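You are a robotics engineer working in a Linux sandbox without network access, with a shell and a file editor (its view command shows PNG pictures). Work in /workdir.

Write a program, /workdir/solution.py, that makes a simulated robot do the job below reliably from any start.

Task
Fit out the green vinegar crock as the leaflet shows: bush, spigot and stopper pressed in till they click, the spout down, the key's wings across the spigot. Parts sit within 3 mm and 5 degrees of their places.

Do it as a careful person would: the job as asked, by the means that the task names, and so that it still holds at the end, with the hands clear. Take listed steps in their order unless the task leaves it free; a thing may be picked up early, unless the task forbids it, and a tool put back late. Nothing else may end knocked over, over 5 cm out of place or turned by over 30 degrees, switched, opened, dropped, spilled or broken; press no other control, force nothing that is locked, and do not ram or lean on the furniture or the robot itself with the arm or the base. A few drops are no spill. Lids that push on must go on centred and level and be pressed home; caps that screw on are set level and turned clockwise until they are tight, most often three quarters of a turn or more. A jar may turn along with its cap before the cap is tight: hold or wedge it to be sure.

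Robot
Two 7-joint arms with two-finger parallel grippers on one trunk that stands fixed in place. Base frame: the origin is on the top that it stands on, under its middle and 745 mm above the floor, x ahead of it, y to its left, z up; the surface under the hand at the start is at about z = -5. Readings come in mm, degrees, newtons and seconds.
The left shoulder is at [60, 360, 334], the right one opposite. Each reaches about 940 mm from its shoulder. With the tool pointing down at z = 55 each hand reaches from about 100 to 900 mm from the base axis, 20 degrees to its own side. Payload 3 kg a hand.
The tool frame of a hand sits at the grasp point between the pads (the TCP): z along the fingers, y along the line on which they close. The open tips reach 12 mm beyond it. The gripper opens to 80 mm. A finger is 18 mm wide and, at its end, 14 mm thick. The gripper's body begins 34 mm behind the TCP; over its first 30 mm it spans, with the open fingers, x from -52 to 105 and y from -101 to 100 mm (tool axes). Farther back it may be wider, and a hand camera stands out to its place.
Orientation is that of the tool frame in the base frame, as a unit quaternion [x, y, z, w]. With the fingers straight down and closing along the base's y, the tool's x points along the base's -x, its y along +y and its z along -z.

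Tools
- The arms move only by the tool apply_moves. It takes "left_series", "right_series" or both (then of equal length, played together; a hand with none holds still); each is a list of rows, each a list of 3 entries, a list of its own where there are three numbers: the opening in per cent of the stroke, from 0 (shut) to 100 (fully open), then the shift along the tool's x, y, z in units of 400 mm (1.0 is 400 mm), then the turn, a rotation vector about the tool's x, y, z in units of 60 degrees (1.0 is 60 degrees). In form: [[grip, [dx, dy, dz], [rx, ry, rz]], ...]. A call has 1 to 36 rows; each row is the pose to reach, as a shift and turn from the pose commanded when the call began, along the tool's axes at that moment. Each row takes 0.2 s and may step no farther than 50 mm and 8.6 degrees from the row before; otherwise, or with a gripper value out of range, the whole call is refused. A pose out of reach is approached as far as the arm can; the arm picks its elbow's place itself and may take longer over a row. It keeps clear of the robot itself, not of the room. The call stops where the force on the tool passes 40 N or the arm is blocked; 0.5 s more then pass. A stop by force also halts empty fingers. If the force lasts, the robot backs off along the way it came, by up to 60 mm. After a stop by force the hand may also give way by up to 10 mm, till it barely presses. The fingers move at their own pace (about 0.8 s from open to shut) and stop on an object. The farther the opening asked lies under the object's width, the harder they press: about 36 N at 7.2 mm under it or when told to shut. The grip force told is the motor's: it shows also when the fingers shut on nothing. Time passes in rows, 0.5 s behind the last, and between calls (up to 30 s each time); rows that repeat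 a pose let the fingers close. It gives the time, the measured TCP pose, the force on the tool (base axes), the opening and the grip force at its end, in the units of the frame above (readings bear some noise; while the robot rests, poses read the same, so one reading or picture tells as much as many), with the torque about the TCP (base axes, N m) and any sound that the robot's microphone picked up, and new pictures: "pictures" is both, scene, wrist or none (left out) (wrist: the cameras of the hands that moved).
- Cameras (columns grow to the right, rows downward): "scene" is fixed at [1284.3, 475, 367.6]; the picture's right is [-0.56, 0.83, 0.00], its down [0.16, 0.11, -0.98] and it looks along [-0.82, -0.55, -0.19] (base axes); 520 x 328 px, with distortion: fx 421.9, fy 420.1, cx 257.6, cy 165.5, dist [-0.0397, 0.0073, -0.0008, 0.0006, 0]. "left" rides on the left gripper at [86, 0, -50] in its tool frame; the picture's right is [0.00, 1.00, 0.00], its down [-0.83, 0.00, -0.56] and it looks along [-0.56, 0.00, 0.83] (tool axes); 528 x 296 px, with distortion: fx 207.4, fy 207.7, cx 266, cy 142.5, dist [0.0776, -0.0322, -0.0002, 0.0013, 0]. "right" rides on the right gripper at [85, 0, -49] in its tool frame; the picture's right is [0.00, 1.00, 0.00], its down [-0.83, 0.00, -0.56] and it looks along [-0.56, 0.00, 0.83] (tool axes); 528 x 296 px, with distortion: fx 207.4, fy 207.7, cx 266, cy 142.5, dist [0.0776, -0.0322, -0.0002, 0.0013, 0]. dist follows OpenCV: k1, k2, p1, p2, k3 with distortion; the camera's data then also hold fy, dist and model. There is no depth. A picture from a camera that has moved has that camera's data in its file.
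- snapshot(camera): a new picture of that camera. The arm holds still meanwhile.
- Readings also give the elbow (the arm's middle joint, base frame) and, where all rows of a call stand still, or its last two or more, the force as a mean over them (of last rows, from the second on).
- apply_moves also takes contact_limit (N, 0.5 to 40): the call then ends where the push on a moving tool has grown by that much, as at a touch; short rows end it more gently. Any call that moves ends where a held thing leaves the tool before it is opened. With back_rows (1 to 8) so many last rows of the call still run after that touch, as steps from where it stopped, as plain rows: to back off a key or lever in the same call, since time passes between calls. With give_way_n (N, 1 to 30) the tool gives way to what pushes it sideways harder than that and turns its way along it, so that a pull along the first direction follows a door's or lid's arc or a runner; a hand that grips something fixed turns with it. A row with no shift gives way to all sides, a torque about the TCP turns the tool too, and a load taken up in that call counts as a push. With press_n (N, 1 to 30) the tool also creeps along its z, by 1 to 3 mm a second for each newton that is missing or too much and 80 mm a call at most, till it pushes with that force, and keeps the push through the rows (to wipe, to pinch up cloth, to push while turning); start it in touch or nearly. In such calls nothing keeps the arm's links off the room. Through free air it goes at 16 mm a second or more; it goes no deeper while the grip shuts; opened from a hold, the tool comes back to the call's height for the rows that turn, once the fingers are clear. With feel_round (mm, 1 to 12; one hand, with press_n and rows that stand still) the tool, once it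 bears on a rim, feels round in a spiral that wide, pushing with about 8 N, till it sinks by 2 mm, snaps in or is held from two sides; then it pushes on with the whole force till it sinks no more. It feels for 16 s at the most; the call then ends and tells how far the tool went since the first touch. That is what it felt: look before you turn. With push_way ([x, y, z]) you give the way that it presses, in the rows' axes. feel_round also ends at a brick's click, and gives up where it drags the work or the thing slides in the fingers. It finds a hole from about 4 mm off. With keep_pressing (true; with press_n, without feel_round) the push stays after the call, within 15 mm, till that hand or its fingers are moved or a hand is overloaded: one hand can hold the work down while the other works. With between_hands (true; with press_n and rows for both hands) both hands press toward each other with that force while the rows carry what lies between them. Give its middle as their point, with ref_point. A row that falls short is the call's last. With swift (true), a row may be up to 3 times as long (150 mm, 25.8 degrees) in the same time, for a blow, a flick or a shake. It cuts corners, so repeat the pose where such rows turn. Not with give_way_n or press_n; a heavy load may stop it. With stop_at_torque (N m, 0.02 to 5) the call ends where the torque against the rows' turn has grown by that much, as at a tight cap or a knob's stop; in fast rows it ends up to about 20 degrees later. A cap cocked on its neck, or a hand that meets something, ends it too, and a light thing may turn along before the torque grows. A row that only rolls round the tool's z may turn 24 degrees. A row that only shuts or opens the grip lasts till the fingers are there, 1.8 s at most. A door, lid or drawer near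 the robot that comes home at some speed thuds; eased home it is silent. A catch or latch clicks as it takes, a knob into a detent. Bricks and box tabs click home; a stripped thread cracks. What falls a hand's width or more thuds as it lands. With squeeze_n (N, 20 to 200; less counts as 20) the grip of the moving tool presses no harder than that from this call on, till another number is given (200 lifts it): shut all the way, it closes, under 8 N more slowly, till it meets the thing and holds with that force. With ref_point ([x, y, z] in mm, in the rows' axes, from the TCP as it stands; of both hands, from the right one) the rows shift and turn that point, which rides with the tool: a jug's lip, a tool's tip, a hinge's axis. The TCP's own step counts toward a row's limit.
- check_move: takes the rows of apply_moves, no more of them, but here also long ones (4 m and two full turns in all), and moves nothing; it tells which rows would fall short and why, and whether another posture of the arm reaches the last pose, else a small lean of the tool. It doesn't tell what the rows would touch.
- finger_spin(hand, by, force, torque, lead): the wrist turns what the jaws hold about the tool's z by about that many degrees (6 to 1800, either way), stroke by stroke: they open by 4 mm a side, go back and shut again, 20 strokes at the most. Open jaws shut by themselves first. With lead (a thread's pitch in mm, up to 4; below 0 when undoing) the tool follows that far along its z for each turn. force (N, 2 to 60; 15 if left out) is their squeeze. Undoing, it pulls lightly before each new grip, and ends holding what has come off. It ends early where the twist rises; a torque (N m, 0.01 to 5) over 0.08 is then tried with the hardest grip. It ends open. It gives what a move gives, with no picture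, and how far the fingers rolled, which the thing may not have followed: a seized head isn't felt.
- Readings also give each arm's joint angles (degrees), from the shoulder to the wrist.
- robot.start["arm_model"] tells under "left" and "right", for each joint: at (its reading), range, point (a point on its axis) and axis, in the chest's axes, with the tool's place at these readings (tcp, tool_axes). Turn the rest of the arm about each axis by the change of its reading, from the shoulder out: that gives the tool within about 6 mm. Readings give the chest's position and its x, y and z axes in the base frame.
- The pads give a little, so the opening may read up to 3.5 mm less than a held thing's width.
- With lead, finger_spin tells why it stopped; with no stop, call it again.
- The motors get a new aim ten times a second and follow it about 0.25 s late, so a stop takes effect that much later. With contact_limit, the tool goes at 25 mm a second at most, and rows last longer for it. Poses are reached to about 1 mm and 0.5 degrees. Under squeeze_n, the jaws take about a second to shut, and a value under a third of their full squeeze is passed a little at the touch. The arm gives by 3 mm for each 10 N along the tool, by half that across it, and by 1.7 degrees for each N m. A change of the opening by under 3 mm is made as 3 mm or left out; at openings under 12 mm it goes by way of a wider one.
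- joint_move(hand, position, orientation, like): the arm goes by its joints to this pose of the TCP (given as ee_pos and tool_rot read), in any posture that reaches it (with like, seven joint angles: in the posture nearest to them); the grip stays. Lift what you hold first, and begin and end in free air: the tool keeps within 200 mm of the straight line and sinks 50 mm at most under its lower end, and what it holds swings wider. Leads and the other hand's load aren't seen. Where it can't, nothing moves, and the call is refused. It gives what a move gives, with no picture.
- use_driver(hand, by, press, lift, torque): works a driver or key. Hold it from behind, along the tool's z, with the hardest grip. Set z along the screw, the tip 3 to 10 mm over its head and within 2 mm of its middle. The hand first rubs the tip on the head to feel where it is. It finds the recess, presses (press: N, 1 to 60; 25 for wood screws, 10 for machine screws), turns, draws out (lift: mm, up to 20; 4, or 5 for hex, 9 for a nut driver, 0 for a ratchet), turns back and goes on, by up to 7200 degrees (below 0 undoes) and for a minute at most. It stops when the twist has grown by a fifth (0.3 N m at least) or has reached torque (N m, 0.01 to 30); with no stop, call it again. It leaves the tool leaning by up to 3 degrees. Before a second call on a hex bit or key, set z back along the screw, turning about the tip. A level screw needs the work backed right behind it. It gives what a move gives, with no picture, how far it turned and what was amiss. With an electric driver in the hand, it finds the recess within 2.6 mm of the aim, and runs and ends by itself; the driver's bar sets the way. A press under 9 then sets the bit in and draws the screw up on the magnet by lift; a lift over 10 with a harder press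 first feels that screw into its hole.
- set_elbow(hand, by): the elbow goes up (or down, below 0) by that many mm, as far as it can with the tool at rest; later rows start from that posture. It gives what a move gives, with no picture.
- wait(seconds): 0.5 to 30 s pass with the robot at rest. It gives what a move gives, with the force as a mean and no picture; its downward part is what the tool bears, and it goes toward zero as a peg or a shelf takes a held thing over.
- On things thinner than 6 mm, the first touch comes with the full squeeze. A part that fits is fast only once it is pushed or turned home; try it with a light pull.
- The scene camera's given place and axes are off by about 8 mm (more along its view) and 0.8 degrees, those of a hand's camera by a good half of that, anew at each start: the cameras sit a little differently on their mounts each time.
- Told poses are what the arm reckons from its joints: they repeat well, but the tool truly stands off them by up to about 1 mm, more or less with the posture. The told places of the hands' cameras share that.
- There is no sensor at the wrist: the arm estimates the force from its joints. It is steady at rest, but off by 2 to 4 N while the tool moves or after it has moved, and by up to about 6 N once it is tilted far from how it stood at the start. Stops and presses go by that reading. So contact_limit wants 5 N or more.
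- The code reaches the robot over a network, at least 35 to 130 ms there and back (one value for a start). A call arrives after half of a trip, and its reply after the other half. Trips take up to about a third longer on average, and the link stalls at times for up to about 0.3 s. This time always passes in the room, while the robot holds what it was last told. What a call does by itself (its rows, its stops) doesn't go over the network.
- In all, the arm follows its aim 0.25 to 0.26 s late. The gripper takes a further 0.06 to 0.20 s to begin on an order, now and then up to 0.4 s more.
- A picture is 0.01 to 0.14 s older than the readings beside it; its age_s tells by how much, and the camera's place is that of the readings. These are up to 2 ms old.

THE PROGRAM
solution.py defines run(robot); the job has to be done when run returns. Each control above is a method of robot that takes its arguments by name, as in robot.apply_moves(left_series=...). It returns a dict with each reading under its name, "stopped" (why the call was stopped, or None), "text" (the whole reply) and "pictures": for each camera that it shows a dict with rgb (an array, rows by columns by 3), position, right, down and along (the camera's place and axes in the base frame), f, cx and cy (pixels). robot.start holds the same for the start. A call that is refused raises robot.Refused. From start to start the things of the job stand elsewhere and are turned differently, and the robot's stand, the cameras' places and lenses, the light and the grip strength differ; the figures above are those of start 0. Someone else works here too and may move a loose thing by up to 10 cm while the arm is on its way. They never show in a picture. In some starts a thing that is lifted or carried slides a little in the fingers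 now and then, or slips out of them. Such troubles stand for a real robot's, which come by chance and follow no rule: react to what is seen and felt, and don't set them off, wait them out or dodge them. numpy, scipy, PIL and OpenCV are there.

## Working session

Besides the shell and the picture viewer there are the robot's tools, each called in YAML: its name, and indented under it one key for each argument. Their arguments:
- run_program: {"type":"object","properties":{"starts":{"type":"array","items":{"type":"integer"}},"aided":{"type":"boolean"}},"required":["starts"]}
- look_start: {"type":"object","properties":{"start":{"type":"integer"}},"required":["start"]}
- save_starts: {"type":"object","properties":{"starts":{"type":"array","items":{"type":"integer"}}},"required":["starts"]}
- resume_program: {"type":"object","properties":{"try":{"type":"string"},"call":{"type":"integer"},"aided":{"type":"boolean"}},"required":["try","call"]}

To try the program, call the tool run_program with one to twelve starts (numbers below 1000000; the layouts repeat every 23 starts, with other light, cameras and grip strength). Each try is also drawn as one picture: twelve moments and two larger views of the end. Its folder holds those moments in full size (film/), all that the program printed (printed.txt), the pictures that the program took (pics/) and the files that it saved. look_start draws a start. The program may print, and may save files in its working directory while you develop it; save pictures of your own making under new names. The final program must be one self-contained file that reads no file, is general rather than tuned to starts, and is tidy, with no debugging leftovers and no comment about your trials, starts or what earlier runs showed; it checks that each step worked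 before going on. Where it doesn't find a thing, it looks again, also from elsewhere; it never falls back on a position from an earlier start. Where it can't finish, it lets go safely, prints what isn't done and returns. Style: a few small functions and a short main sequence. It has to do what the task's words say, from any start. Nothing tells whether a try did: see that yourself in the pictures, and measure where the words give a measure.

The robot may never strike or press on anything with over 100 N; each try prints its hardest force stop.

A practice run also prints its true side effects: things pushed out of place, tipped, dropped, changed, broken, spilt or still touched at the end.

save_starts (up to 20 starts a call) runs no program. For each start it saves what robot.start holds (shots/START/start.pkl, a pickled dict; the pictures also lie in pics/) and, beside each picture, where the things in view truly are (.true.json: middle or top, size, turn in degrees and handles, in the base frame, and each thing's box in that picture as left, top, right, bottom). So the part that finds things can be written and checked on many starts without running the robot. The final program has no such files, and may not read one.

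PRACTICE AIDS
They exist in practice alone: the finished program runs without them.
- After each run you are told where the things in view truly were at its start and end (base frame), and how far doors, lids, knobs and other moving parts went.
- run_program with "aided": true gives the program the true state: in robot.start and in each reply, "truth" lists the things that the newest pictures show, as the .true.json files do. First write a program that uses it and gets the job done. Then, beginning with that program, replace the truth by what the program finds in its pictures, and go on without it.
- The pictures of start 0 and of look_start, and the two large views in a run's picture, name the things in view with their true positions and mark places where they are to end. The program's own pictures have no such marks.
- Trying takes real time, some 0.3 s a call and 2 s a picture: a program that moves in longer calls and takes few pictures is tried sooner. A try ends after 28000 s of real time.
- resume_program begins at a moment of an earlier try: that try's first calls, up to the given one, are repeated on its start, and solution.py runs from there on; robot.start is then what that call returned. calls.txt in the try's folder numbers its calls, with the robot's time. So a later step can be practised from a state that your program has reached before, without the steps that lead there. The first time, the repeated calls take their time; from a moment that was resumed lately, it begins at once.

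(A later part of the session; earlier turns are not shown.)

```bash
cd /workdir && wc -l src/*.py && cat mk.sh && cat src/a_geom.py src/b_models.py
```

```text
  126 src/a_geom.py
   83 src/b_models.py
  144 src/c_view.py
  132 src/d_find.py
  261 src/e_arm.py
  337 src/f_task.py
   17 src/y_truth.py
   40 src/z_dbg.py
 1140 total
#!/bin/bash
cd /workdir; cat src/a_geom.py src/b_models.py src/c_view.py src/d_find.py src/e_arm.py src/f_task.py src/y_truth.py "$@" src/z_dbg.py > solution.py; python3 -m py_compile solution.py
"""Fit out the vinegar crock: bush, spigot, key, grate, lid, filling cup and stopper, in the leaflet's order.

Every thing has a solid model. Its pose is found by fitting the model's edges to the pictures of the hand
cameras. Lengths are in mm, angles in degrees, poses are 4 x 4 matrices.
"""
import heapq
import itertools
from dataclasses import dataclass

import cv2
import numpy as np
from numpy.linalg import inv, norm
from scipy.spatial import cKDTree
from scipy.spatial.transform import Rotation


# ---------------------------------------------------------------- poses

def pose(x=0.0, y=0.0, z=0.0, roll=0.0, pitch=0.0, yaw=0.0):
    return frame(Rotation.from_euler("xyz", [roll, pitch, yaw], degrees=True).as_matrix(), [x, y, z])


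def frame(axes, origin):
    result = np.eye(4)
    result[:3, :3], result[:3, 3] = axes, origin
    return result


def apply(at, points):
    return np.asarray(points, float) @ at[:3, :3].T + at[:3, 3]


def turn_between(a, b):
    """The rotation vector from a to b, in a's axes."""
    return Rotation.from_matrix(a[:3, :3].T @ b[:3, :3]).as_rotvec(degrees=True)


def gap(a, b):
    return norm(a[:3, 3] - b[:3, 3])


def heading(vector):
    return np.degrees(np.arctan2(vector[1], vector[0]))


def angle(a, b):
    return np.degrees(np.arccos(np.clip(np.dot(a, b), -1, 1)))


def unit(vectors):
    return vectors / np.maximum(norm(vectors, axis=-1, keepdims=True), 1e-9)


def blend(a, b, share):
    turn = Rotation.from_rotvec(share * turn_between(a, b), degrees=True).as_matrix()
    return frame(a[:3, :3] @ turn, a[:3, 3] + share * (b[:3, 3] - a[:3, 3]))


# ---------------------------------------------------------------- solid models

WHOLE = (0, 0, 0, np.inf)


class Solid:
    """A profile of (radius, height) corners, listed anticlockwise, swept round the z axis of `at`.

    With `slab`, the section is a rectangle that is so many times as long in x as in y. With `stretch`, the halves of
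    the round section are drawn apart by that much each way along y.
    """

    def __init__(self, profile, at=pose(), slab=None, stretch=0):
        profile = np.array(profile, float)
        self.profile, self.at, self.slab, self.stretch = profile, at, slab, stretch
        self.low = profile[:, 1].min() - 1
        cells = np.round((profile - [0, self.low]) * 4).astype(np.int32)
        self.mask = cv2.fillPoly(np.zeros(cells.max(0)[::-1] + 3, np.uint8), [cells], 1)
        if slab:
            section = np.array([[slab, 1], [-slab, 1], [-slab, -1], [slab, -1]])
        else:
            turns = np.radians(np.arange(3.75, 360, 7.5) if profile[:, 0].max() > 14 else np.arange(7.5, 360, 15))
            section = np.c_[np.cos(turns), np.sin(turns)]
        drawn = np.sign(section) * [0, stretch]
        rings = apply(at, [np.c_[r * section + drawn, np.full(len(section), z)] for r, z in profile])
        above, beside = np.roll(rings, -1, 0), np.roll(rings, -1, 1)
        faces = unit(np.cross(np.roll(above, -1, 1) - rings, above - beside))
        faces[profile[:, 0] + np.roll(profile[:, 0], -1) == 0] = 0
        spacing = max(2, norm(np.ptp(rings, axis=(0, 1))) / 30)
        edges = []
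        for ends, others in ((beside, np.roll(faces, 1, 0)), (above, np.roll(faces, 1, 1))):
            for a, b, one, other in zip(*(v.reshape(-1, 3) for v in (rings, ends, faces, others))):
                if norm(b - a) > 0.1 and norm(one) > 0.5 and norm(other) > 0.5 and one @ other < 0.99999:
                    count = max(1, round(norm(b - a) / spacing))
                    edges += [(a + (b - a) * (i + 0.5) / count, unit(b - a), one, other) for i in range(count)]
        self.edges, self.bands = np.array(edges), np.concatenate([rings, above], 1)

    def contains(self, points):
        x, y, z = np.moveaxis(apply(inv(self.at), points), -1, 0)
        y = np.maximum(abs(y) - self.stretch, 0)
        radius = np.maximum(abs(x) / self.slab, y) if self.slab else np.hypot(x, y)
        rows = np.clip(np.round((z - self.low) * 4), 0, self.mask.shape[0] - 1).astype(int)
        return self.mask[rows, np.minimum(np.round(radius * 4), self.mask.shape[1] - 1).astype(int)] > 0


def hidden(points, eye, bodies):
    """Which points lie behind one of the (model, pose) bodies, seen from the eye."""
    rays = points[:, None] + unit(eye - points)[:, None] * np.geomspace(1.5, 190, 30)[:, None]
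    result = np.zeros(len(points), bool)
    for model, at in bodies:
        local = apply(inv(at), rays)
        for solid in model:
            result |= solid.contains(local).any(1)
    return result


def outline(model, at, eye, others=(), focus=WHOLE):
    """Points and directions of the silhouettes and creases that the eye sees, within the sphere `focus`."""
    points, along, one, other = np.concatenate([solid.edges for solid in model]).transpose(1, 0, 2)
    to_eye = apply(inv(at), eye) - points
    sees_one, sees_other = (one * to_eye).sum(1) > 0, (other * to_eye).sum(1) > 0
    keep = np.flatnonzero((sees_one != sees_other) | (sees_one & ((one * other).sum(1) < 0.8)))
    keep = keep[norm(points[keep] - focus[:3], axis=1) < focus[3]]
    lifted = apply(at, points[keep] + 0.4 * unit(one[keep] + other[keep]))
    keep = keep[~hidden(lifted, eye, [(model, at), *others])]
    return points[keep], along[keep]


@dataclass(eq=False)
class Thing:
    """Something in the workplace; `at` is its pose while that is known."""
    name: str
    tint: tuple
    model: list
    turns: tuple = (0,)         # turns about its z axis that leave it looking the same
    at: np.ndarray = None

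    @property
    def cloud(self):
        return np.concatenate([solid.edges[:, 0] for solid in self.model])


@dataclass(eq=False)
class Part(Thing):
    """A thing that goes into its seat along its own -z. Once fitted, it counts as a piece of the crock."""
    seat: np.ndarray = None     # its place, in the crock's frame
    mouth: tuple = None         # the sphere of the crock that is looked at to aim it
    depth: float = 0            # how far it goes in
    snaps: bool = False
    handle: float = 0           # how far up its axis the fingers take it
    width: float = 0            # its width there
    started: bool = False       # whether it sticks in its hole
    fitted: bool = False        # whether it is home


# Tints as log(red / green) and log(blue / green), taken from the board's.
GREY, GREEN, CREAM = (0, 0), (-0.26, -0.54), (0.09, -0.15)
CORK, BOXWOOD, OAK, ROSEWOOD = (0.25, -0.35), (0.23, -0.47), (0.29, -0.4), (0.25, -0.2)
ROUND = tuple(range(0, 360, 30))
BOARD = Thing("board", GREY, [
    Solid([(0, -12), (450, -12), (450, 0), (0, 0)], slab=170 / 450),
    Solid([(6, 0), (14, 0), (14, 18), (6, 18)], pose(70, 300)),
    Solid([(6, 0), (16, 0), (16, 18), (6, 18)], pose(80, -330)),
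    Solid([(0, 0), (17, 0), (17, 21), (0, 21)], pose(49, -200), slab=0.25),
    Solid([(0, 0), (11, 0), (11, 33), (0, 33)], pose(31, 210), slab=0.45),
    Solid([(0, 0), (11, 0), (11, 19), (0, 19)], pose(75, 210), slab=0.9)])
CROCK = Thing("crock", GREEN, [
    Solid([(0, 36), (56, 36), (71.6, 60.5), (80, 90), (81, 120), (79.3, 145.5), (69, 165.5), (58.3, 185.5), (60, 210.4),
           (51.8, 210.4), (49.3, 207.4), (49.3, 158), (42, 158), (42, 140), (0, 140)]),
    Solid([(13.4, 70), (23.8, 70), (20, 97), (15, 97), (13.4, 95)], pose(z=80, pitch=90))])
BUSH = Part("bush", CORK, [
    Solid([(7.2, -18), (12.2, -18), (13, -16.5), (13, 0), (16.2, 0), (15.6, 16), (8.8, 16), (7.2, 14)])],
    ROUND, seat=pose(97, 0, 80, pitch=90), mouth=(97, 0, 80, 34), depth=18, snaps=True, handle=13, width=32)
SPIGOT = Part("spigot", BOXWOOD, [
    Solid([(0, -26), (6, -26), (7, -24.5), (7, 0), (11, 0), (9.3, 20), (6.9, 20), (6.9, 54), (0, 58)]),
    Solid([(0, -13), (12.4, -13), (12.4, 14), (6.9, 14), (5.4, 12), (5.4, -10), (0, -10)],
          pose(z=29, pitch=-90)),
    Solid([(0, -6), (5, -4), (6.9, 0), (6.6, 13.5), (0, 13.5)], pose(4, 0, 56, pitch=71))],
    seat=pose(113, 0, 80, pitch=90), mouth=(113, 0, 80, 28), depth=26, snaps=True, handle=29, width=25)
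KEY = Part("key", ROSEWOOD, [
    Solid([(0, 0), (3.7, 0), (4.7, 1.5), (4.7, 22.2), (8, 22.2), (8, 23.4), (0, 27)]),
    Solid([(0, 26.7), (2.5, 26.8), (3.8, 27.6), (4.6, 28.9), (4.6, 41.7), (3.8, 43), (2.5, 43.8), (0, 43.9)],
          stretch=14.1)],
    (0, 180), seat=pose(142, 0, 71), mouth=(146, 0, 82, 38), depth=23, handle=35, width=38)
GRATE = Part("grate", OAK, [
    Solid([(0, 0), (47, 0), (48.2, 1.5), (48.2, 7.5), (6.5, 7.5), (6.5, 28), (8.4, 32), (8.4, 52), (0, 52)])],
    ROUND, seat=pose(z=158), mouth=(0, 0, 210, 66), depth=52, handle=42, width=16)
LID = Part("lid", GREEN, [
    Solid([(5.8, 10), (43, 10), (43, 0), (48, 0), (48, 10), (60.5, 10), (61, 14), (17.6, 25.5), (16, 40),
           (8.2, 40), (5.8, 38)])],
    ROUND, seat=pose(z=200.7), mouth=(0, 0, 210, 66), depth=9.5, handle=33.5, width=34)
CUP = Part("cup", CREAM, [
    Solid([(0, 0), (4.5, 0), (5.5, 1.5), (5.5, 24), (19.5, 44.6), (21.1, 64), (18.1, 64), (16.7, 62),
           (16.7, 47), (0, 47)])],
    ROUND, seat=pose(z=210.7), mouth=(0, 0, 238, 26), depth=30, handle=55, width=41)
STOPPER = Part("stopper", ROSEWOOD, [
    Solid([(0, 0), (15, 0), (16.2, 1.5), (16.2, 14), (20.8, 14), (20.8, 17.5), (10, 21.5), (11, 33.5),
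           (6, 37), (0, 37)])],
    ROUND, seat=pose(z=260.7), mouth=(0, 0, 270, 32), depth=14, snaps=True, handle=30.5, width=21)
PARTS = [BUSH, SPIGOT, KEY, GRATE, LID, CUP, STOPPER]

# The hand in the tool's frame: a pad's outline and a finger's hulls (y from the jaw's face), and covering spheres.
PAD = [(9, -1.2, 9.3), (9, 9.4, 9.4), (9, 9.5, -5.3), (-9, 8.6, -5.2), (-9, 0, -5.3)]
FINGER = [[(10.5, -1.5, 11), (10.5, 16, 11), (10.5, -1.5, -7), (10.5, 17, -7)],
          [(12, 7, -6), (12, 17, -6), (12, 5, -40), (12, 34, -40)]]
HAND = np.array([(x, y, z, 12) for x in (-20, 20) for y in range(-90, 91, 30) for z in (-46, -88)]
                + [(-40, 0, -46, 12), (-40, 0, -88, 12), (86, 0, -54, 21), (55, 0, -75, 18)]
                + [(0, 0, z, 56) for z in (-140, -200, -260)], float)
DOWN = pose(roll=180)
```

```bash
cd /workdir && cat src/c_view.py src/d_find.py
```

```text
# ---------------------------------------------------------------- seeing

class View:
    """One picture of a hand camera, with the camera's pose corrected by its mount."""

    def __init__(self, picture, tool, opening, mount=pose(), load=None, hold=None):
        axes = Rotation.from_matrix(np.column_stack([picture[k] for k in ("right", "down", "along")])).as_matrix()
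        self.at = frame(axes, picture["position"]) @ mount
        self.eye, self.tool, self.opening, self.lens = self.at[:3, 3], tool, opening, picture
        rgb = cv2.GaussianBlur(np.asarray(picture["rgb"], np.float32), (0, 0), 0.6)
        self.contrast = rgb @ np.float32([[0.33, 1.5, 1], [0.33, -1.5, 1], [0.33, 0, -2]])
        self.light = cv2.GaussianBlur(rgb.mean(2), (0, 0), 3) + 15
        self.tint = np.log(rgb + 14) @ np.float32([[1, 0], [-1, -1], [0, 1]])
        self.likenesses = {}
        self.clear = np.pad(np.ones(np.subtract(rgb.shape[:2], 6), np.uint8), 3)
        for side, piece in itertools.product((1, -1), FINGER):
            corners = [(x * edge, side * (opening / 2 + y), z) for x, y, z in piece for edge in (1, -1)]
            cv2.fillConvexPoly(self.clear, cv2.convexHull(np.int32(self.project(apply(tool, corners)))), 0)
        for solid in load.model if load else []:
            for band in self.project(apply(tool @ hold, solid.bands)):
                hull = cv2.convexHull(np.int32(band))
                cv2.polylines(cv2.fillConvexPoly(self.clear, hull, 0), [hull], True, 0, 7)

    def project(self, points):
        x, y, z = np.moveaxis(apply(inv(self.at), points), -1, 0)
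        x, y = x / np.maximum(z, 1), y / np.maximum(z, 1)
        k1, k2, p1, p2, k3 = self.lens["dist"]
        r = np.minimum(x * x + y * y, 2.2)
        scale = 1 + r * (k1 + r * (k2 + r * k3)) + np.clip(2 * (p1 * y + p2 * x), -0.1, 0.1)
        return np.stack([(x * scale + p2 * r) * self.lens["f"] + self.lens["cx"],
                         (y * scale + p1 * r) * self.lens["fy"] + self.lens["cy"]], -1)

    def bodies(self, but):
        """The models and poses of what else may stand in the way."""
        return [(thing.model, thing.at) for thing in (CROCK, *PARTS) if thing is not but and thing.at is not None]

    def likeness(self, tint):
        """How well each pixel matches the tint, from 0 to 1. The board serves as a grey card."""
        if tint not in self.likenesses:
            grey = np.exp(-(norm(self.tint - (-0.025, -0.07), axis=2) / 0.125) ** 4) * self.clear
            if tint == GREY:
                return grey
            card = self.project(apply(BOARD.at, np.mgrid[-165:166:5, -445:446:5, 0:1].reshape(3, -1).T))[None]
            card = sample(self.tint, card)[sample(grey, card) > 0.3]
            seen = self.tint - (np.median(card, 0) if len(card) > 50 else (-0.025, -0.07))
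            strength = seen @ tint / np.dot(tint, tint)
            astray = norm(seen - strength[..., None] * tint, axis=2) / (0.05 + 0.15 * norm(tint))
            window = np.interp(strength, [0.25, 0.6, 1.5, 2], [0, 1, 1, 0])
            self.likenesses[tint] = np.float32(window * np.exp(-astray ** 2) * self.clear)
        return self.likenesses[tint]

    def shows(self, tint, point, radius):
        """Whether anything of that tint lies near the point in the picture."""
        spot = np.zeros_like(self.clear)
        size = int(radius * self.lens["f"] / norm(point - self.eye))
        cv2.circle(spot, np.int32(np.clip(self.project(point), -9999, 9999)), size, 1, -1)
        return (self.likeness(tint)[spot > 0] > 0.6).sum() > 15

    def across(self, points, along):
        """The picture's direction across each edge."""
        return unit(self.project(points + 0.2 * along) - self.project(points))[:, ::-1] * [1, -1]

    def edges_near(self, pixels, across, reach):
        """How far across each pixel the likeliest edge lies, and how clear it is (0 to 1)."""
        steps = np.arange(-reach - 1, reach + 1.1, 0.5)
        line = sample(self.contrast, pixels[:, None] + across[:, None] * steps[:, None], cv2.INTER_CUBIC)
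        slope = norm(line[:, 2:] - line[:, :-2], axis=2) / sample(self.light, pixels[:, None]).clip(1)
        before, here, after = slope[:, :-2], slope[:, 1:-1], slope[:, 2:]
        peaks = here * (here >= before) * (here > after)
        best = np.arange(len(pixels)), np.argmax(peaks * np.exp(-(steps[2:-2] / reach) ** 2), 1)
        fine = 0.25 * (after - before)[best] / np.maximum((2 * here - before - after)[best], 1e-6)
        clarity = np.clip((peaks[best] - 0.03) / 0.15, 0, 1) * sample(self.clear, pixels[:, None])[:, 0]
        return steps[2:-2][best[1]] + np.clip(fine, -0.5, 0.5), clarity


def sample(image, pixels, mode=cv2.INTER_NEAREST):
    return cv2.remap(image, np.float32(np.clip(pixels, -9, 9999)), None, mode)


def nudge(change):
    return frame(Rotation.from_rotvec(change[3:], degrees=True).as_matrix(), change[:3])


def fit_edges(sets, moved, spread, reach, start):
    """The change that best lays edges onto the pictures' edges, and the share of edges that then agree.

    `sets` holds (view, points, directions); `moved(change)` is the points' pose; `spread` is how large each
    of the six changes is likely to be.
    """
    found, seen = [], 0
    for view, points, along in sets:
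        at = moved(start)
        pixels, across = view.project(apply(at, points)), view.across(apply(at, points), along @ at[:3, :3].T)
        shift, clarity = view.edges_near(pixels, across, reach)
        seen += int(sample(view.clear, pixels[None]).sum())
        found.append((view, points, across, (pixels * across).sum(1) + shift, clarity))

    def misses(change):
        at = moved(change)
        return np.concatenate([(view.project(apply(at, points)) * across).sum(1) - aim
                               for view, points, across, aim, _ in found])

    clarity, change, spread = np.concatenate([f[-1] for f in found]), np.array(start, float), np.maximum(spread, 1e-4)
    for _ in range(3):
        miss = misses(change)
        rates = np.array([(misses(change + 0.01 * e) - miss) / 0.01 for e in np.eye(6)])
        weight = clarity / (1 + (3 * miss / reach) ** 2)
        change -= np.linalg.solve((rates * weight) @ rates.T + np.diag(spread ** -2.0),
                                  (rates * weight) @ miss + change / spread ** 2)
    return change, (clarity * (abs(misses(change)) < 0.8)).sum() / max(seen, 20)


def pad_edges(opening, size=1.0):
    """Points and directions along the outline of both pads, drawn at that size."""
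    corners = (np.array(PAD) - (0, 3, 0)) * size + (0, 3 + opening / 2, 0)
    corners = np.array([corners, corners * (1, -1, 1)])
    shares, sides = np.linspace(0.2, 0.8, 8)[:, None, None, None], np.diff(corners, axis=1)
    return (corners[:, :-1] + shares * sides).reshape(-1, 3), unit(shares * sides).reshape(-1, 3)


def find_mount(shots):
    """How the camera truly sits on the hand, from the dark pads' outline in (picture, tool, opening) shots."""
    views = [View(*shot) for shot in shots]
    hands = np.array([inv(view.at) @ view.tool for view in views])
    hand = frame(Rotation.from_matrix(hands[:, :3, :3]).mean().as_matrix(), hands[:, :3, 3].mean(0))
    for view in views:
        view.at, view.clear = pose(), np.ones_like(view.clear)

    def darker_inside(change):
        at = inv(nudge(change)) @ hand
        inner, outer = ([sample(view.contrast, view.project(apply(at, pad_edges(view.opening, size)[0]))[None])[..., 0]
                         for view in views] for size in (0.6, 1.35))
        return np.tanh(2 * np.log(np.add(outer, 6) / np.add(inner, 6))).mean()

    sets, tries = [(view, *pad_edges(view.opening)) for view in views], []
    for change in np.mgrid[-8:9:4, -8:9:4, -15:16:6, :1, :1, :1].reshape(6, -1).T:
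        for reach in (8, 4, 2, 1.5):
            change, agree = fit_edges(sets, lambda c: inv(nudge(c)) @ hand, [8, 8, 8, 0, 0, 0.3], reach, change)
        tries.append((agree + darker_inside(change), change))
    agree, change = max(tries, key=lambda t: t[0])
    note("mount", change, agree, max([0] + [a for a, c in tries if norm(c - change) > 1.5]))
    return nudge(change)


def refine(thing, at, views, spread, axes=pose(), reaches=(4, 2.5, 1.5), focus=WHOLE):
    """The thing's pose after fitting its edges, shifted and turned along these axes, and how well they agree."""
    pivot, change, agree = frame(axes[:3, :3], at[:3, 3]), np.zeros(6), 0
    spin = np.r_[0, 0, 0, at[:3, 2] @ axes[:3, :3]] * (thing.turns is ROUND)

    def moved(change):
        return pivot @ nudge(change - spin * (spin @ change)) @ inv(pivot) @ at

    for reach in reaches:
        sets = [(view, *outline(thing.model, moved(change), view.eye, view.bodies(thing), focus)) for view in views]
        if sets := [edges for edges in sets if len(edges[1])]:
            change, agree = fit_edges(sets, moved, spread, reach, change)
    return moved(change), agree


def slide(thing, at, view, radius):
    """Slide the thing level, by about the radius at most, to where its silhouette best covers its colour."""
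    middle = apply(at, thing.cloud.mean(0))
    rates = (view.project(middle + np.eye(3)[:2]) - view.project(middle)).T
    bands = [band for solid in thing.model for band in view.project(apply(at, solid.bands)).clip(-200, 700)]
    pixels = np.concatenate(bands)
    if angle(unit(middle - view.eye), view.at[:3, 2]) > 58:
        return 0, at
    border, reach = int(min(np.ptp(pixels, axis=0).mean() / 7, 12)) + 2, int(radius * norm(rates, 2))
    low = np.floor(pixels.min(0)) - border
    size = np.int32(np.ceil(pixels.max(0)) + border - low + 1)
    fine = np.zeros(3 * size[::-1], np.float32)
    for band in bands:
        cv2.fillConvexPoly(fine, cv2.convexHull(np.int32(3 * (band - low) + 1.5)), 1)
    mask = cv2.resize(fine, size, interpolation=cv2.INTER_AREA)
    around = cv2.dilate(mask, cv2.getStructuringElement(cv2.MORPH_ELLIPSE, (2 * border + 1,) * 2))
    around -= cv2.dilate(mask, np.ones((3, 3)))
    like, clear = (cv2.warpAffine(np.float32(image), np.c_[np.eye(2), reach - low], size + 2 * reach)
                   for image in (view.likeness(thing.tint), view.clear))
    scores = cv2.matchTemplate(like, mask - around * min(1, mask.sum() / around.sum()), cv2.TM_CCORR)
    scores /= np.maximum(cv2.matchTemplate(clear, mask, cv2.TM_CCORR), min(0.7 * mask.sum(), 4000))
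    _, score, _, best = cv2.minMaxLoc(scores)
    return score, pose(*np.linalg.lstsq(rates, np.subtract(best, reach))[0]) @ at


def find(thing, views, rests, spots, radius, spread):
    """The best of these resting poses near any of the spots, and how sure it is (0 to 2)."""
    room, tries = Room(thing), []
    for view, spot in itertools.product(views, spots):
        if view.shows(thing.tint, [*spot, rests[0][2, 3] + 20], 1.5 * radius + 20):
            tries += [(*slide(thing, pose(*spot) @ rest, view, radius), view) for rest in rests]
    tries = [t for t in sorted(tries, key=lambda t: -t[0]) if t[0] > 0.15 and room.has_place(thing, t[1])]
    best = None, 0
    for _, at, view in tries[:8]:
        at, agree = refine(thing, slide(thing, at, view, radius / 4)[1], [view], spread)
        best = max(best, (at, slide(thing, at, view, 0)[0] + agree), key=lambda b: b[1])
    return best


def find_board(views):
    """The board's pose, with x toward the edge that lies away from the robot."""
    rests = [pose(z=7, yaw=yaw) for yaw in range(-90, 90, 3)]
    at, _ = find(BOARD, views, rests, [(450, 0)], 350, [20, 20, 0, 0, 0, 3])
    if at is None:
        raise Trouble("the parts board is not in sight")
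    at, agree = refine(BOARD, at, views, [20, 20, 5, 0, 0, 3], reaches=(12, 6, 3, 1.5))
    note("board", agree)
    if agree < 0.3:
        raise Trouble("the parts board is not in sight")
    return at


def find_crock(views):
    spots = apply(BOARD.at, list(itertools.product((-80, 80), range(-320, 321, 160), [0])))[:, :2]
    at, sure = find(CROCK, views, [frame(BOARD.at[:3, :3], [0, 0, BOARD.at[2, 3]])], spots, 120, [9, 9, 3, 0, 0, 0])
    note("crock", sure)
    if sure < 0.9:
        raise Trouble("the crock is not in sight")
    at, _ = refine(CROCK, at, views, [5, 5, 5, 0, 0, 0])
    turned = [at @ pose(yaw=yaw) for yaw in range(0, 360, 3)]
    at = max(turned, key=lambda at: sum(slide(CROCK, at, view, 0)[0] for view in views))
    return refine(CROCK, at, views, [5, 5, 5, 0, 0, 5])[0]


def resting(part):
    """The poses in which the part is laid out, over the board's origin."""
    upright = {BUSH: pose(z=22, pitch=90), SPIGOT: pose(z=32, pitch=90)}.get(part, pose())
    yaws = [0] if part.turns is ROUND and part is not BUSH else range(0, 360, 15)
    return [pose(z=BOARD.at[2, 3], yaw=yaw) @ upright for yaw in yaws]


def find_part(part, views):
    spots = apply(BOARD.at, list(itertools.product(range(-180, 181, 90), range(-450, 451, 90), [0])))[:, :2]
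    at, sure = find(part, views, resting(part), spots, 60, [5, 5, 0, 0, 0, 10])
    note("find", part.name, sure)
    return at if sure > 0.9 else None


def measure(thing, starts, views, focus=WHOLE, yaw=3):
    """The best fit from any of these poses, with the height free, and how well it agrees."""
    return max((refine(thing, at, views, [4, 4, 2, 0, 0, yaw], reaches=(7, 4, 2.5, 1.5), focus=focus) for at in starts),
               key=lambda fit: fit[1])


def around(at, radius):
    return [at] + [pose(*side * radius * axis) @ at for axis in np.eye(3) for side in (1, -1)]


def track(part, views):
    """The part's pose in these pictures if it is still about where it was; else None."""
    at, agree = measure(part, around(part.at, 3) + [slide(part, part.at, view, 12)[1] for view in views], views)
    cover = max(slide(part, at, view, 0)[0] for view in views)
    note("track", part.name, cover, agree)
    return at if agree + cover / 3 > 0.5 else None


def track_crock(views, focus):
    """Measure the crock anew: its turn from the whole of it, its place from the piece in focus."""
    starts = [CROCK.at @ pose(x, y) for x in (0, -5, 5) for y in range(-12, 13, 4)]
    at, _ = measure(CROCK, starts, views, focus, yaw=0)
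    if focus[0]:
        turned, _ = refine(CROCK, at, views, [8, 8, 2, 0, 0, 4], reaches=(12, 7, 4, 2.5, 1.5))
        at = frame(turned[:3, :3], apply(at, focus[:3])) @ inv(pose(*focus[:3]))
    at, agree = measure(CROCK, around(at, 2), views, focus, yaw=0)
    check(CROCK, "aim", agree, (at - CROCK.at)[:3, 3], at=at)
    if agree < 0.38:
        raise Lost("the crock is not where it was")
    CROCK.at = at


def in_hand(part, holds, views, mount):
    """The held part's pose in the tool's frame, fitted from each of these holds, and how well it agrees."""
    last = views[-1]
    views = [View({**last.lens, "rgb": view.lens["rgb"]}, last.tool, last.opening, mount) for view in views]
    fits = [refine(part, last.tool @ hold, views, [2, 0.3, 2, 0.3, 3, 1], last.tool) for hold in holds]
    return [(inv(last.tool) @ at, agree) for at, agree in fits]
```

```bash
cd /workdir && cat src/e_arm.py
```

```text
# ---------------------------------------------------------------- moving

TRUNK = np.array([(-10, 0, z, 50 if z < 100 else 35) for z in range(0, 900, 30)], float)
BENDS = sorted(itertools.product([0], (0, -12), [0], (0, 14), [0], (0, -18, 18), (0, -45, 45)), key=norm)


class Trouble(Exception):
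    """A step did not go as it should."""


class Lost(Trouble):
    """The crock has to be looked for."""


def hand_spheres(tool, opening):
    fingers = [(0, side * (opening / 2 + y), z, r) for side in (1, -1) for y, z, r in ((7, 1, 9), (14, -20, 13))]
    spheres = np.r_[HAND, fingers]
    return np.c_[apply(tool, spheres[:, :3]), spheres[:, 3]]


def apart(spheres, others):
    return (norm(spheres[:, None, :3] - others[:, :3], axis=2) - spheres[:, 3:] - others[:, 3]).min()


class Room:
    """The free space round the things as they are now known, and before the leaflet that leans behind the board."""

    def __init__(self, *ignored):
        clouds = [apply(t.at, t.cloud) for t in (BOARD, CROCK, *PARTS) if t.at is not None and t not in ignored]
        if BOARD.at is not None:
            clouds.append(apply(BOARD.at, [(-180 - 0.56 * z, y, z) for y in range(-600, 601, 20)
                                           for z in range(10, 271, 20)]))
        self.tree = cKDTree(np.concatenate([TRUNK[:, :3], *clouds]))

    def clearance(self, spheres):
        nearest = np.minimum(self.tree.query(spheres[:, :3])[0], spheres[:, 2] - BOARD.at[2, 3])
        return min((nearest - spheres[:, 3]).min(), apart(spheres, TRUNK))

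    def has_place(self, thing, at):
        """Whether the thing could be there: on a rest above the board, or with nothing else at its middle."""
        cloud = apply(at, thing.cloud[::5])
        return thing not in PARTS or cloud[:, 2].min() > BOARD.at[2, 3] + 3 or self.tree.query(cloud.mean(0))[0] > 14


class Arm:
    def __init__(self, robot, side):
        self.robot, self.side, self.reply = robot, side, robot.start
        self.mount, self.grip, self.missed = None, self.read("gripper_width"), []
        self.tare()
        self.other = self.load = self.hold = None       # the other arm, the held part and its pose in the tool's frame
        self.origin = self.seen = None                  # where the part was taken from and how it first looked in the hand
        model = robot.start["arm_model"][side]
        chest = frame(np.transpose(robot.start["chest axes"]), robot.start["chest position"])
        self.zero, self.limits = np.array(model["at"]), np.transpose(model["range"]) + [[6], [-6]]
        self.pivots, self.axes = apply(chest, model["point"]), unit(np.array(model["axis"]) @ chest[:3, :3].T)
        self.tip = chest @ frame(np.transpose(model["tool_axes"]), model["tcp"])
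        self.shoulder = self.pivots[0]
        self.home = pose(self.shoulder[0] + 380, self.shoulder[1] * 1.6, 430, 180, 0, 180)
        self.parked = np.r_[hand_spheres(self.home, 80), self.links(self.solve(self.home))]

    def read(self, name):
        return np.array(self.reply[f"{self.side}_{name}"], float)

    def tare(self):
        """Count forces and sounds from now on."""
        self.rest_force, self.heard = self.read("wrist_force"), ""

    @property
    def tool(self):
        return frame(Rotation.from_quat(self.read("tool_rot")).as_matrix(), self.read("ee_pos"))

    def forward(self, joints):
        """The tool's pose and the joints' pivots and axes at these joint angles."""
        link, pivots, axes = np.eye(4), [], []
        turns = Rotation.from_rotvec(self.axes * (joints - self.zero)[:, None], degrees=True).as_matrix()
        for pivot, axis, turn in zip(self.pivots, self.axes, turns):
            pivots.append(apply(link, pivot))
            axes.append(link[:3, :3] @ axis)
            link = link @ frame(turn, pivot - turn @ pivot)
        return link @ self.tip, np.array(pivots), np.array(axes)

    def solve(self, goal, joints=None):
        """Joint angles with the elbow up that reach the goal, near the given ones if any; else None."""
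        if joints is None:
            joints = self.zero.copy()
            swing = heading(goal[:3, 3] - self.shoulder) - heading(self.tip[:3, 3] - self.shoulder)
            joints[0] += swing * self.axes[0, 2]
            joints[6] += (heading(goal[:3, 1]) - heading(self.tip[:3, 1]) - swing) * self.axes[6, 2]
            joints[6] -= 360 * round((joints[6] - self.limits[:, 6].mean()) / 360)
        for _ in range(40):
            tool, pivots, axes = self.forward(joints)
            error = np.r_[goal[:3, 3] - tool[:3, 3], 4 * tool[:3, :3] @ turn_between(tool, goal)]
            if norm(error) < 0.5:
                return joints if joints[3] > 36 else None
            rates = np.r_[np.radians(np.cross(axes, tool[:3, 3] - pivots)).T, 4 * axes.T] * [1, 1, 0.3, 1, 1, 1, 1]
            step = rates.T @ np.linalg.solve(rates @ rates.T + 0.05 * np.eye(6), error) * [1, 1, 0.3, 1, 1, 1, 1]
            joints = np.clip(joints + step / max(1, abs(step).max() / 15), *self.limits)
        return None

    def links(self, joints):
        """Spheres (x, y, z, radius) that cover the arm, from its foot to its wrist."""
        _, pivots, axes = self.forward(joints)
        centres = np.r_[np.linspace(pivots[1] - [0, 0, 300], pivots[1], 4), np.linspace(pivots[1], pivots[3], 4)[1:3],
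                        [pivots[k] + side * axes[k] for k in (1, 3, 5) for side in (60, -60)],
                        np.linspace(pivots[3], pivots[4], 6)[1:]]
        return np.c_[centres, [80, 70] + [62] * (len(centres) - 2)]

    def spheres(self):
        return np.r_[hand_spheres(self.tool, 80), self.links(self.read("joint angles"))]

    def strain(self, joints):
        """How awkward a posture is: joints near their ends, the elbow swung out or nearly straight."""
        room = np.minimum(joints - self.limits[0], self.limits[1] - joints)
        return np.clip(20 - room, 0, None).sum() + abs(joints[2]) / 3 + max(0, 75 - joints[3])

    def move(self, *goals, grip=None, step=45, rest=0, **options):
        """Go through the poses in straight lines; tells why it stopped early, if it did."""
        self.grip = self.grip if grip is None else grip
        path = []
        for a, b in zip((self.tool, *goals), goals):
            count = int(max(gap(a, b) / step, norm(turn_between(a, b)) / 7.5)) + 1
            path += [blend(a, b, (i + 1) / count) for i in range(count)]
        path += [path[-1] if path else self.tool] * rest
        for first in range(0, len(path), 36):
            start = self.tool if first == 0 else path[first - 1]
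            rows = [[float(np.clip(self.grip / 0.8, 0, 100)), ((inv(start) @ goal)[:3, 3] / 400).round(6).tolist(),
                     (turn_between(start, goal) / 60).round(6).tolist()] for goal in path[first:first + 36]]
            self.reply = self.robot.apply_moves(**{f"{self.side}_series": rows}, **options)
            self.heard += "".join(line for line in self.reply["text"].splitlines() if line.startswith("heard"))
            if self.load and self.read("gripper_width") < self.load.width - 8:
                name, self.load = self.load.name, None
                raise Trouble(f"the {name} slipped out of the fingers")
            if self.reply["stopped"] or "out of reach" in self.reply["text"]:
                return self.reply["stopped"] or f"the {self.side} hand fell short"
        return None

    def reach(self, *goals, within=1.5, **options):
        """Move through free air and make sure that the hand got there."""
        stopped = self.move(*goals, **options)
        for _ in range(3):
            if not stopped and within < gap(self.tool, goals[-1]) < 25:
                stopped = self.move(goals[-1], rest=1)
        if self.reply["stopped"] or gap(self.tool, goals[-1]) > 4:
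            self.missed.append(goals[-1])
            raise Trouble(stopped or f"the {self.side} hand fell short")

    def shot(self):
        return self.robot.snapshot(camera=self.side)["pictures"][self.side], self.tool, self.read("gripper_width")

    def look(self):
        return View(*self.shot(), self.mount, self.load, self.hold)

    def calibrate(self):
        """Find the camera's mount from pictures of the fingers at several openings."""
        shots = []
        for grip in (16, 48, 80):
            self.move(grip=grip, rest=3)
            shots.append(self.shot())
        self.mount = find_mount(shots)


def tightness(clearance):
    return 400 / (clearance + 6) if clearance > 0 else np.inf


def crowding(room, hand):
    return tightness(room.clearance(hand[:len(HAND)])) + tightness(2 * room.clearance(hand[len(HAND):]) + 4)


def easiest(arms, goals, room, opening=80, avoid=None):
    """Yields (cost, arm, index) for the tool poses that an arm can take, the easiest first."""
    rough = [crowding(room, hand_spheres(goal, opening)) + angle(goal[:3, 2], [0, 0, -1]) / 2
             if goal[2, 2] < -0.2 else np.inf for goal in goals]
    queue = sorted((cost, False, i, k) for i, cost in enumerate(rough) for k in range(len(arms)))
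    while queue and queue[0][0] < np.inf:
        cost, solved, i, k = heapq.heappop(queue)
        if solved:
            yield cost, arms[k], i
        elif (joints := arms[k].solve(goals[i])) is not None:
            forearm = arms[k].links(joints)[8:]
            others = np.r_[arms[k].links(joints)[:3], arms[k].other.parked if avoid is None else avoid]
            cost += arms[k].strain(joints) + tightness(room.clearance(forearm))
            cost += tightness((apart(np.r_[forearm, hand_spheres(goals[i], opening)], others) - 20) / 4)
            cost += abs(goals[i][1, 3] - arms[k].shoulder[1]) / 30
            cost += sum(60 for at in arms[k].missed if gap(at, goals[i]) < 120 and norm(turn_between(at, goals[i])) < 18)
            heapq.heappush(queue, (cost, True, i, k))


def raised(arm, at, joints, height):
    """A pose over this one at that height, set upright and drawn in as far as the arm needs, with its joints."""
    out = (at[:3, 3] - arm.shoulder)[:2]
    height = max(height, at[2, 3])
    easy = pose(*arm.shoulder[:2] + unit(out) * np.clip(norm(out), 350, 680), height, 180, 0, heading(at[:3, 1]) + 90)
    for share in np.linspace(0, 1, 6):
        high = blend(frame(at[:3, :3], [*at[:2, 3], height]), easy, share)
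        if (solved := arm.solve(high, joints)) is not None:
            return high, solved
    raise Trouble(f"the {arm.side} arm finds no way up")


def travel(arm, goal, **options):
    """Go up as far as needed to pass everything, then across, with the joints bent aside if need be, then down."""
    room, other, now, last, ways = Room(), arm.other.spheres(), arm.read("joint angles"), arm.solve(goal), []
    load = np.empty((0, 3)) if arm.load is None else apply(arm.hold, arm.load.cloud[::20])
    ends = [(*raised(arm, arm.tool, now, height), *raised(arm, goal, last, height)) for height in range(130, 431, 50)]
    for bend, (up, first, down, second) in itertools.product(BENDS, ends):
        span = abs(second - first).max()
        shares = np.linspace(0, 1, int(span / 7) + 2)[:, None]
        postures = first + shares * (second - first) + np.sin(np.pi * shares) * bend * min(1, span / 60)
        way, clearances = [], []
        for joints in np.clip(postures, *arm.limits):
            way.append(arm.forward(joints)[0])
            body = np.r_[hand_spheres(way[-1], 80), arm.links(joints)[8:], np.insert(apply(way[-1], load), 3, 0, 1)]
            clearances.append(min(room.clearance(body), apart(body, other) - 12, 30))
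        cost = ((3 - np.divide(clearances, 10)) ** 4).sum() + (up[2, 3] + down[2, 3]) / 200 + norm(bend) / 20
        if min(clearances[1:]) > 0:
            ways.append((cost, [up, *way[1:-1], down, goal], min(clearances), bend))
        if min(clearances) == 30:
            break
    if not ways:
        arm.missed.append(goal)
        raise Trouble(f"the {arm.side} arm finds no free way")
    note("travel", arm.side, len(ways), *min(ways, key=lambda way: way[0])[2:])
    arm.reach(*min(ways, key=lambda way: way[0])[1], **options)


def park(arm):
    """Put the arm out of the other one's way, elbow up."""
    home = arm.home
    if gap(arm.tool, home) > 20:
        travel(arm, home)
    joints = arm.solve(home)
    if abs(joints - arm.read("joint angles")).max() > 15:
        arm.reply = arm.robot.joint_move(hand=arm.side, position=home[:3, 3].tolist(), like=joints.tolist(),
                                         orientation=Rotation.from_matrix(home[:3, :3]).as_quat().tolist())


def look_at(arms, point, distance, yaws=ROUND, slants=(0, 10)):
    """Point a camera at the point, from so many degrees off the vertical over it; gives its arm."""
    goals = [pose(*point, pitch=slant, yaw=yaw) @ pose(z=distance, pitch=-34) @ DOWN @ pose(-86, 0, 50)
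             for yaw in yaws for slant in slants]
    for _, arm, i in easiest(arms, goals, Room()):
        park(arm.other)
        travel(arm, goals[i], rest=1)
        return arm
    raise Trouble("no camera can get there")


def side_views(arm):
    """Two pictures from either side of where the hand is, as far apart as there is room for."""
    room, middle, views = Room(), arm.tool, []
    for side in (1, -1):
        for at in (middle @ pose(y=side * y) for y in (30, 15, 0)):
            hand = hand_spheres(at, arm.read("gripper_width"))
            if room.clearance(hand) > 10 and apart(hand, arm.other.spheres()) > 20:
                break
        arm.move(at, step=25, rest=1)
        views.append(arm.look())
    arm.reach(middle, step=25, within=3)
    return views
```

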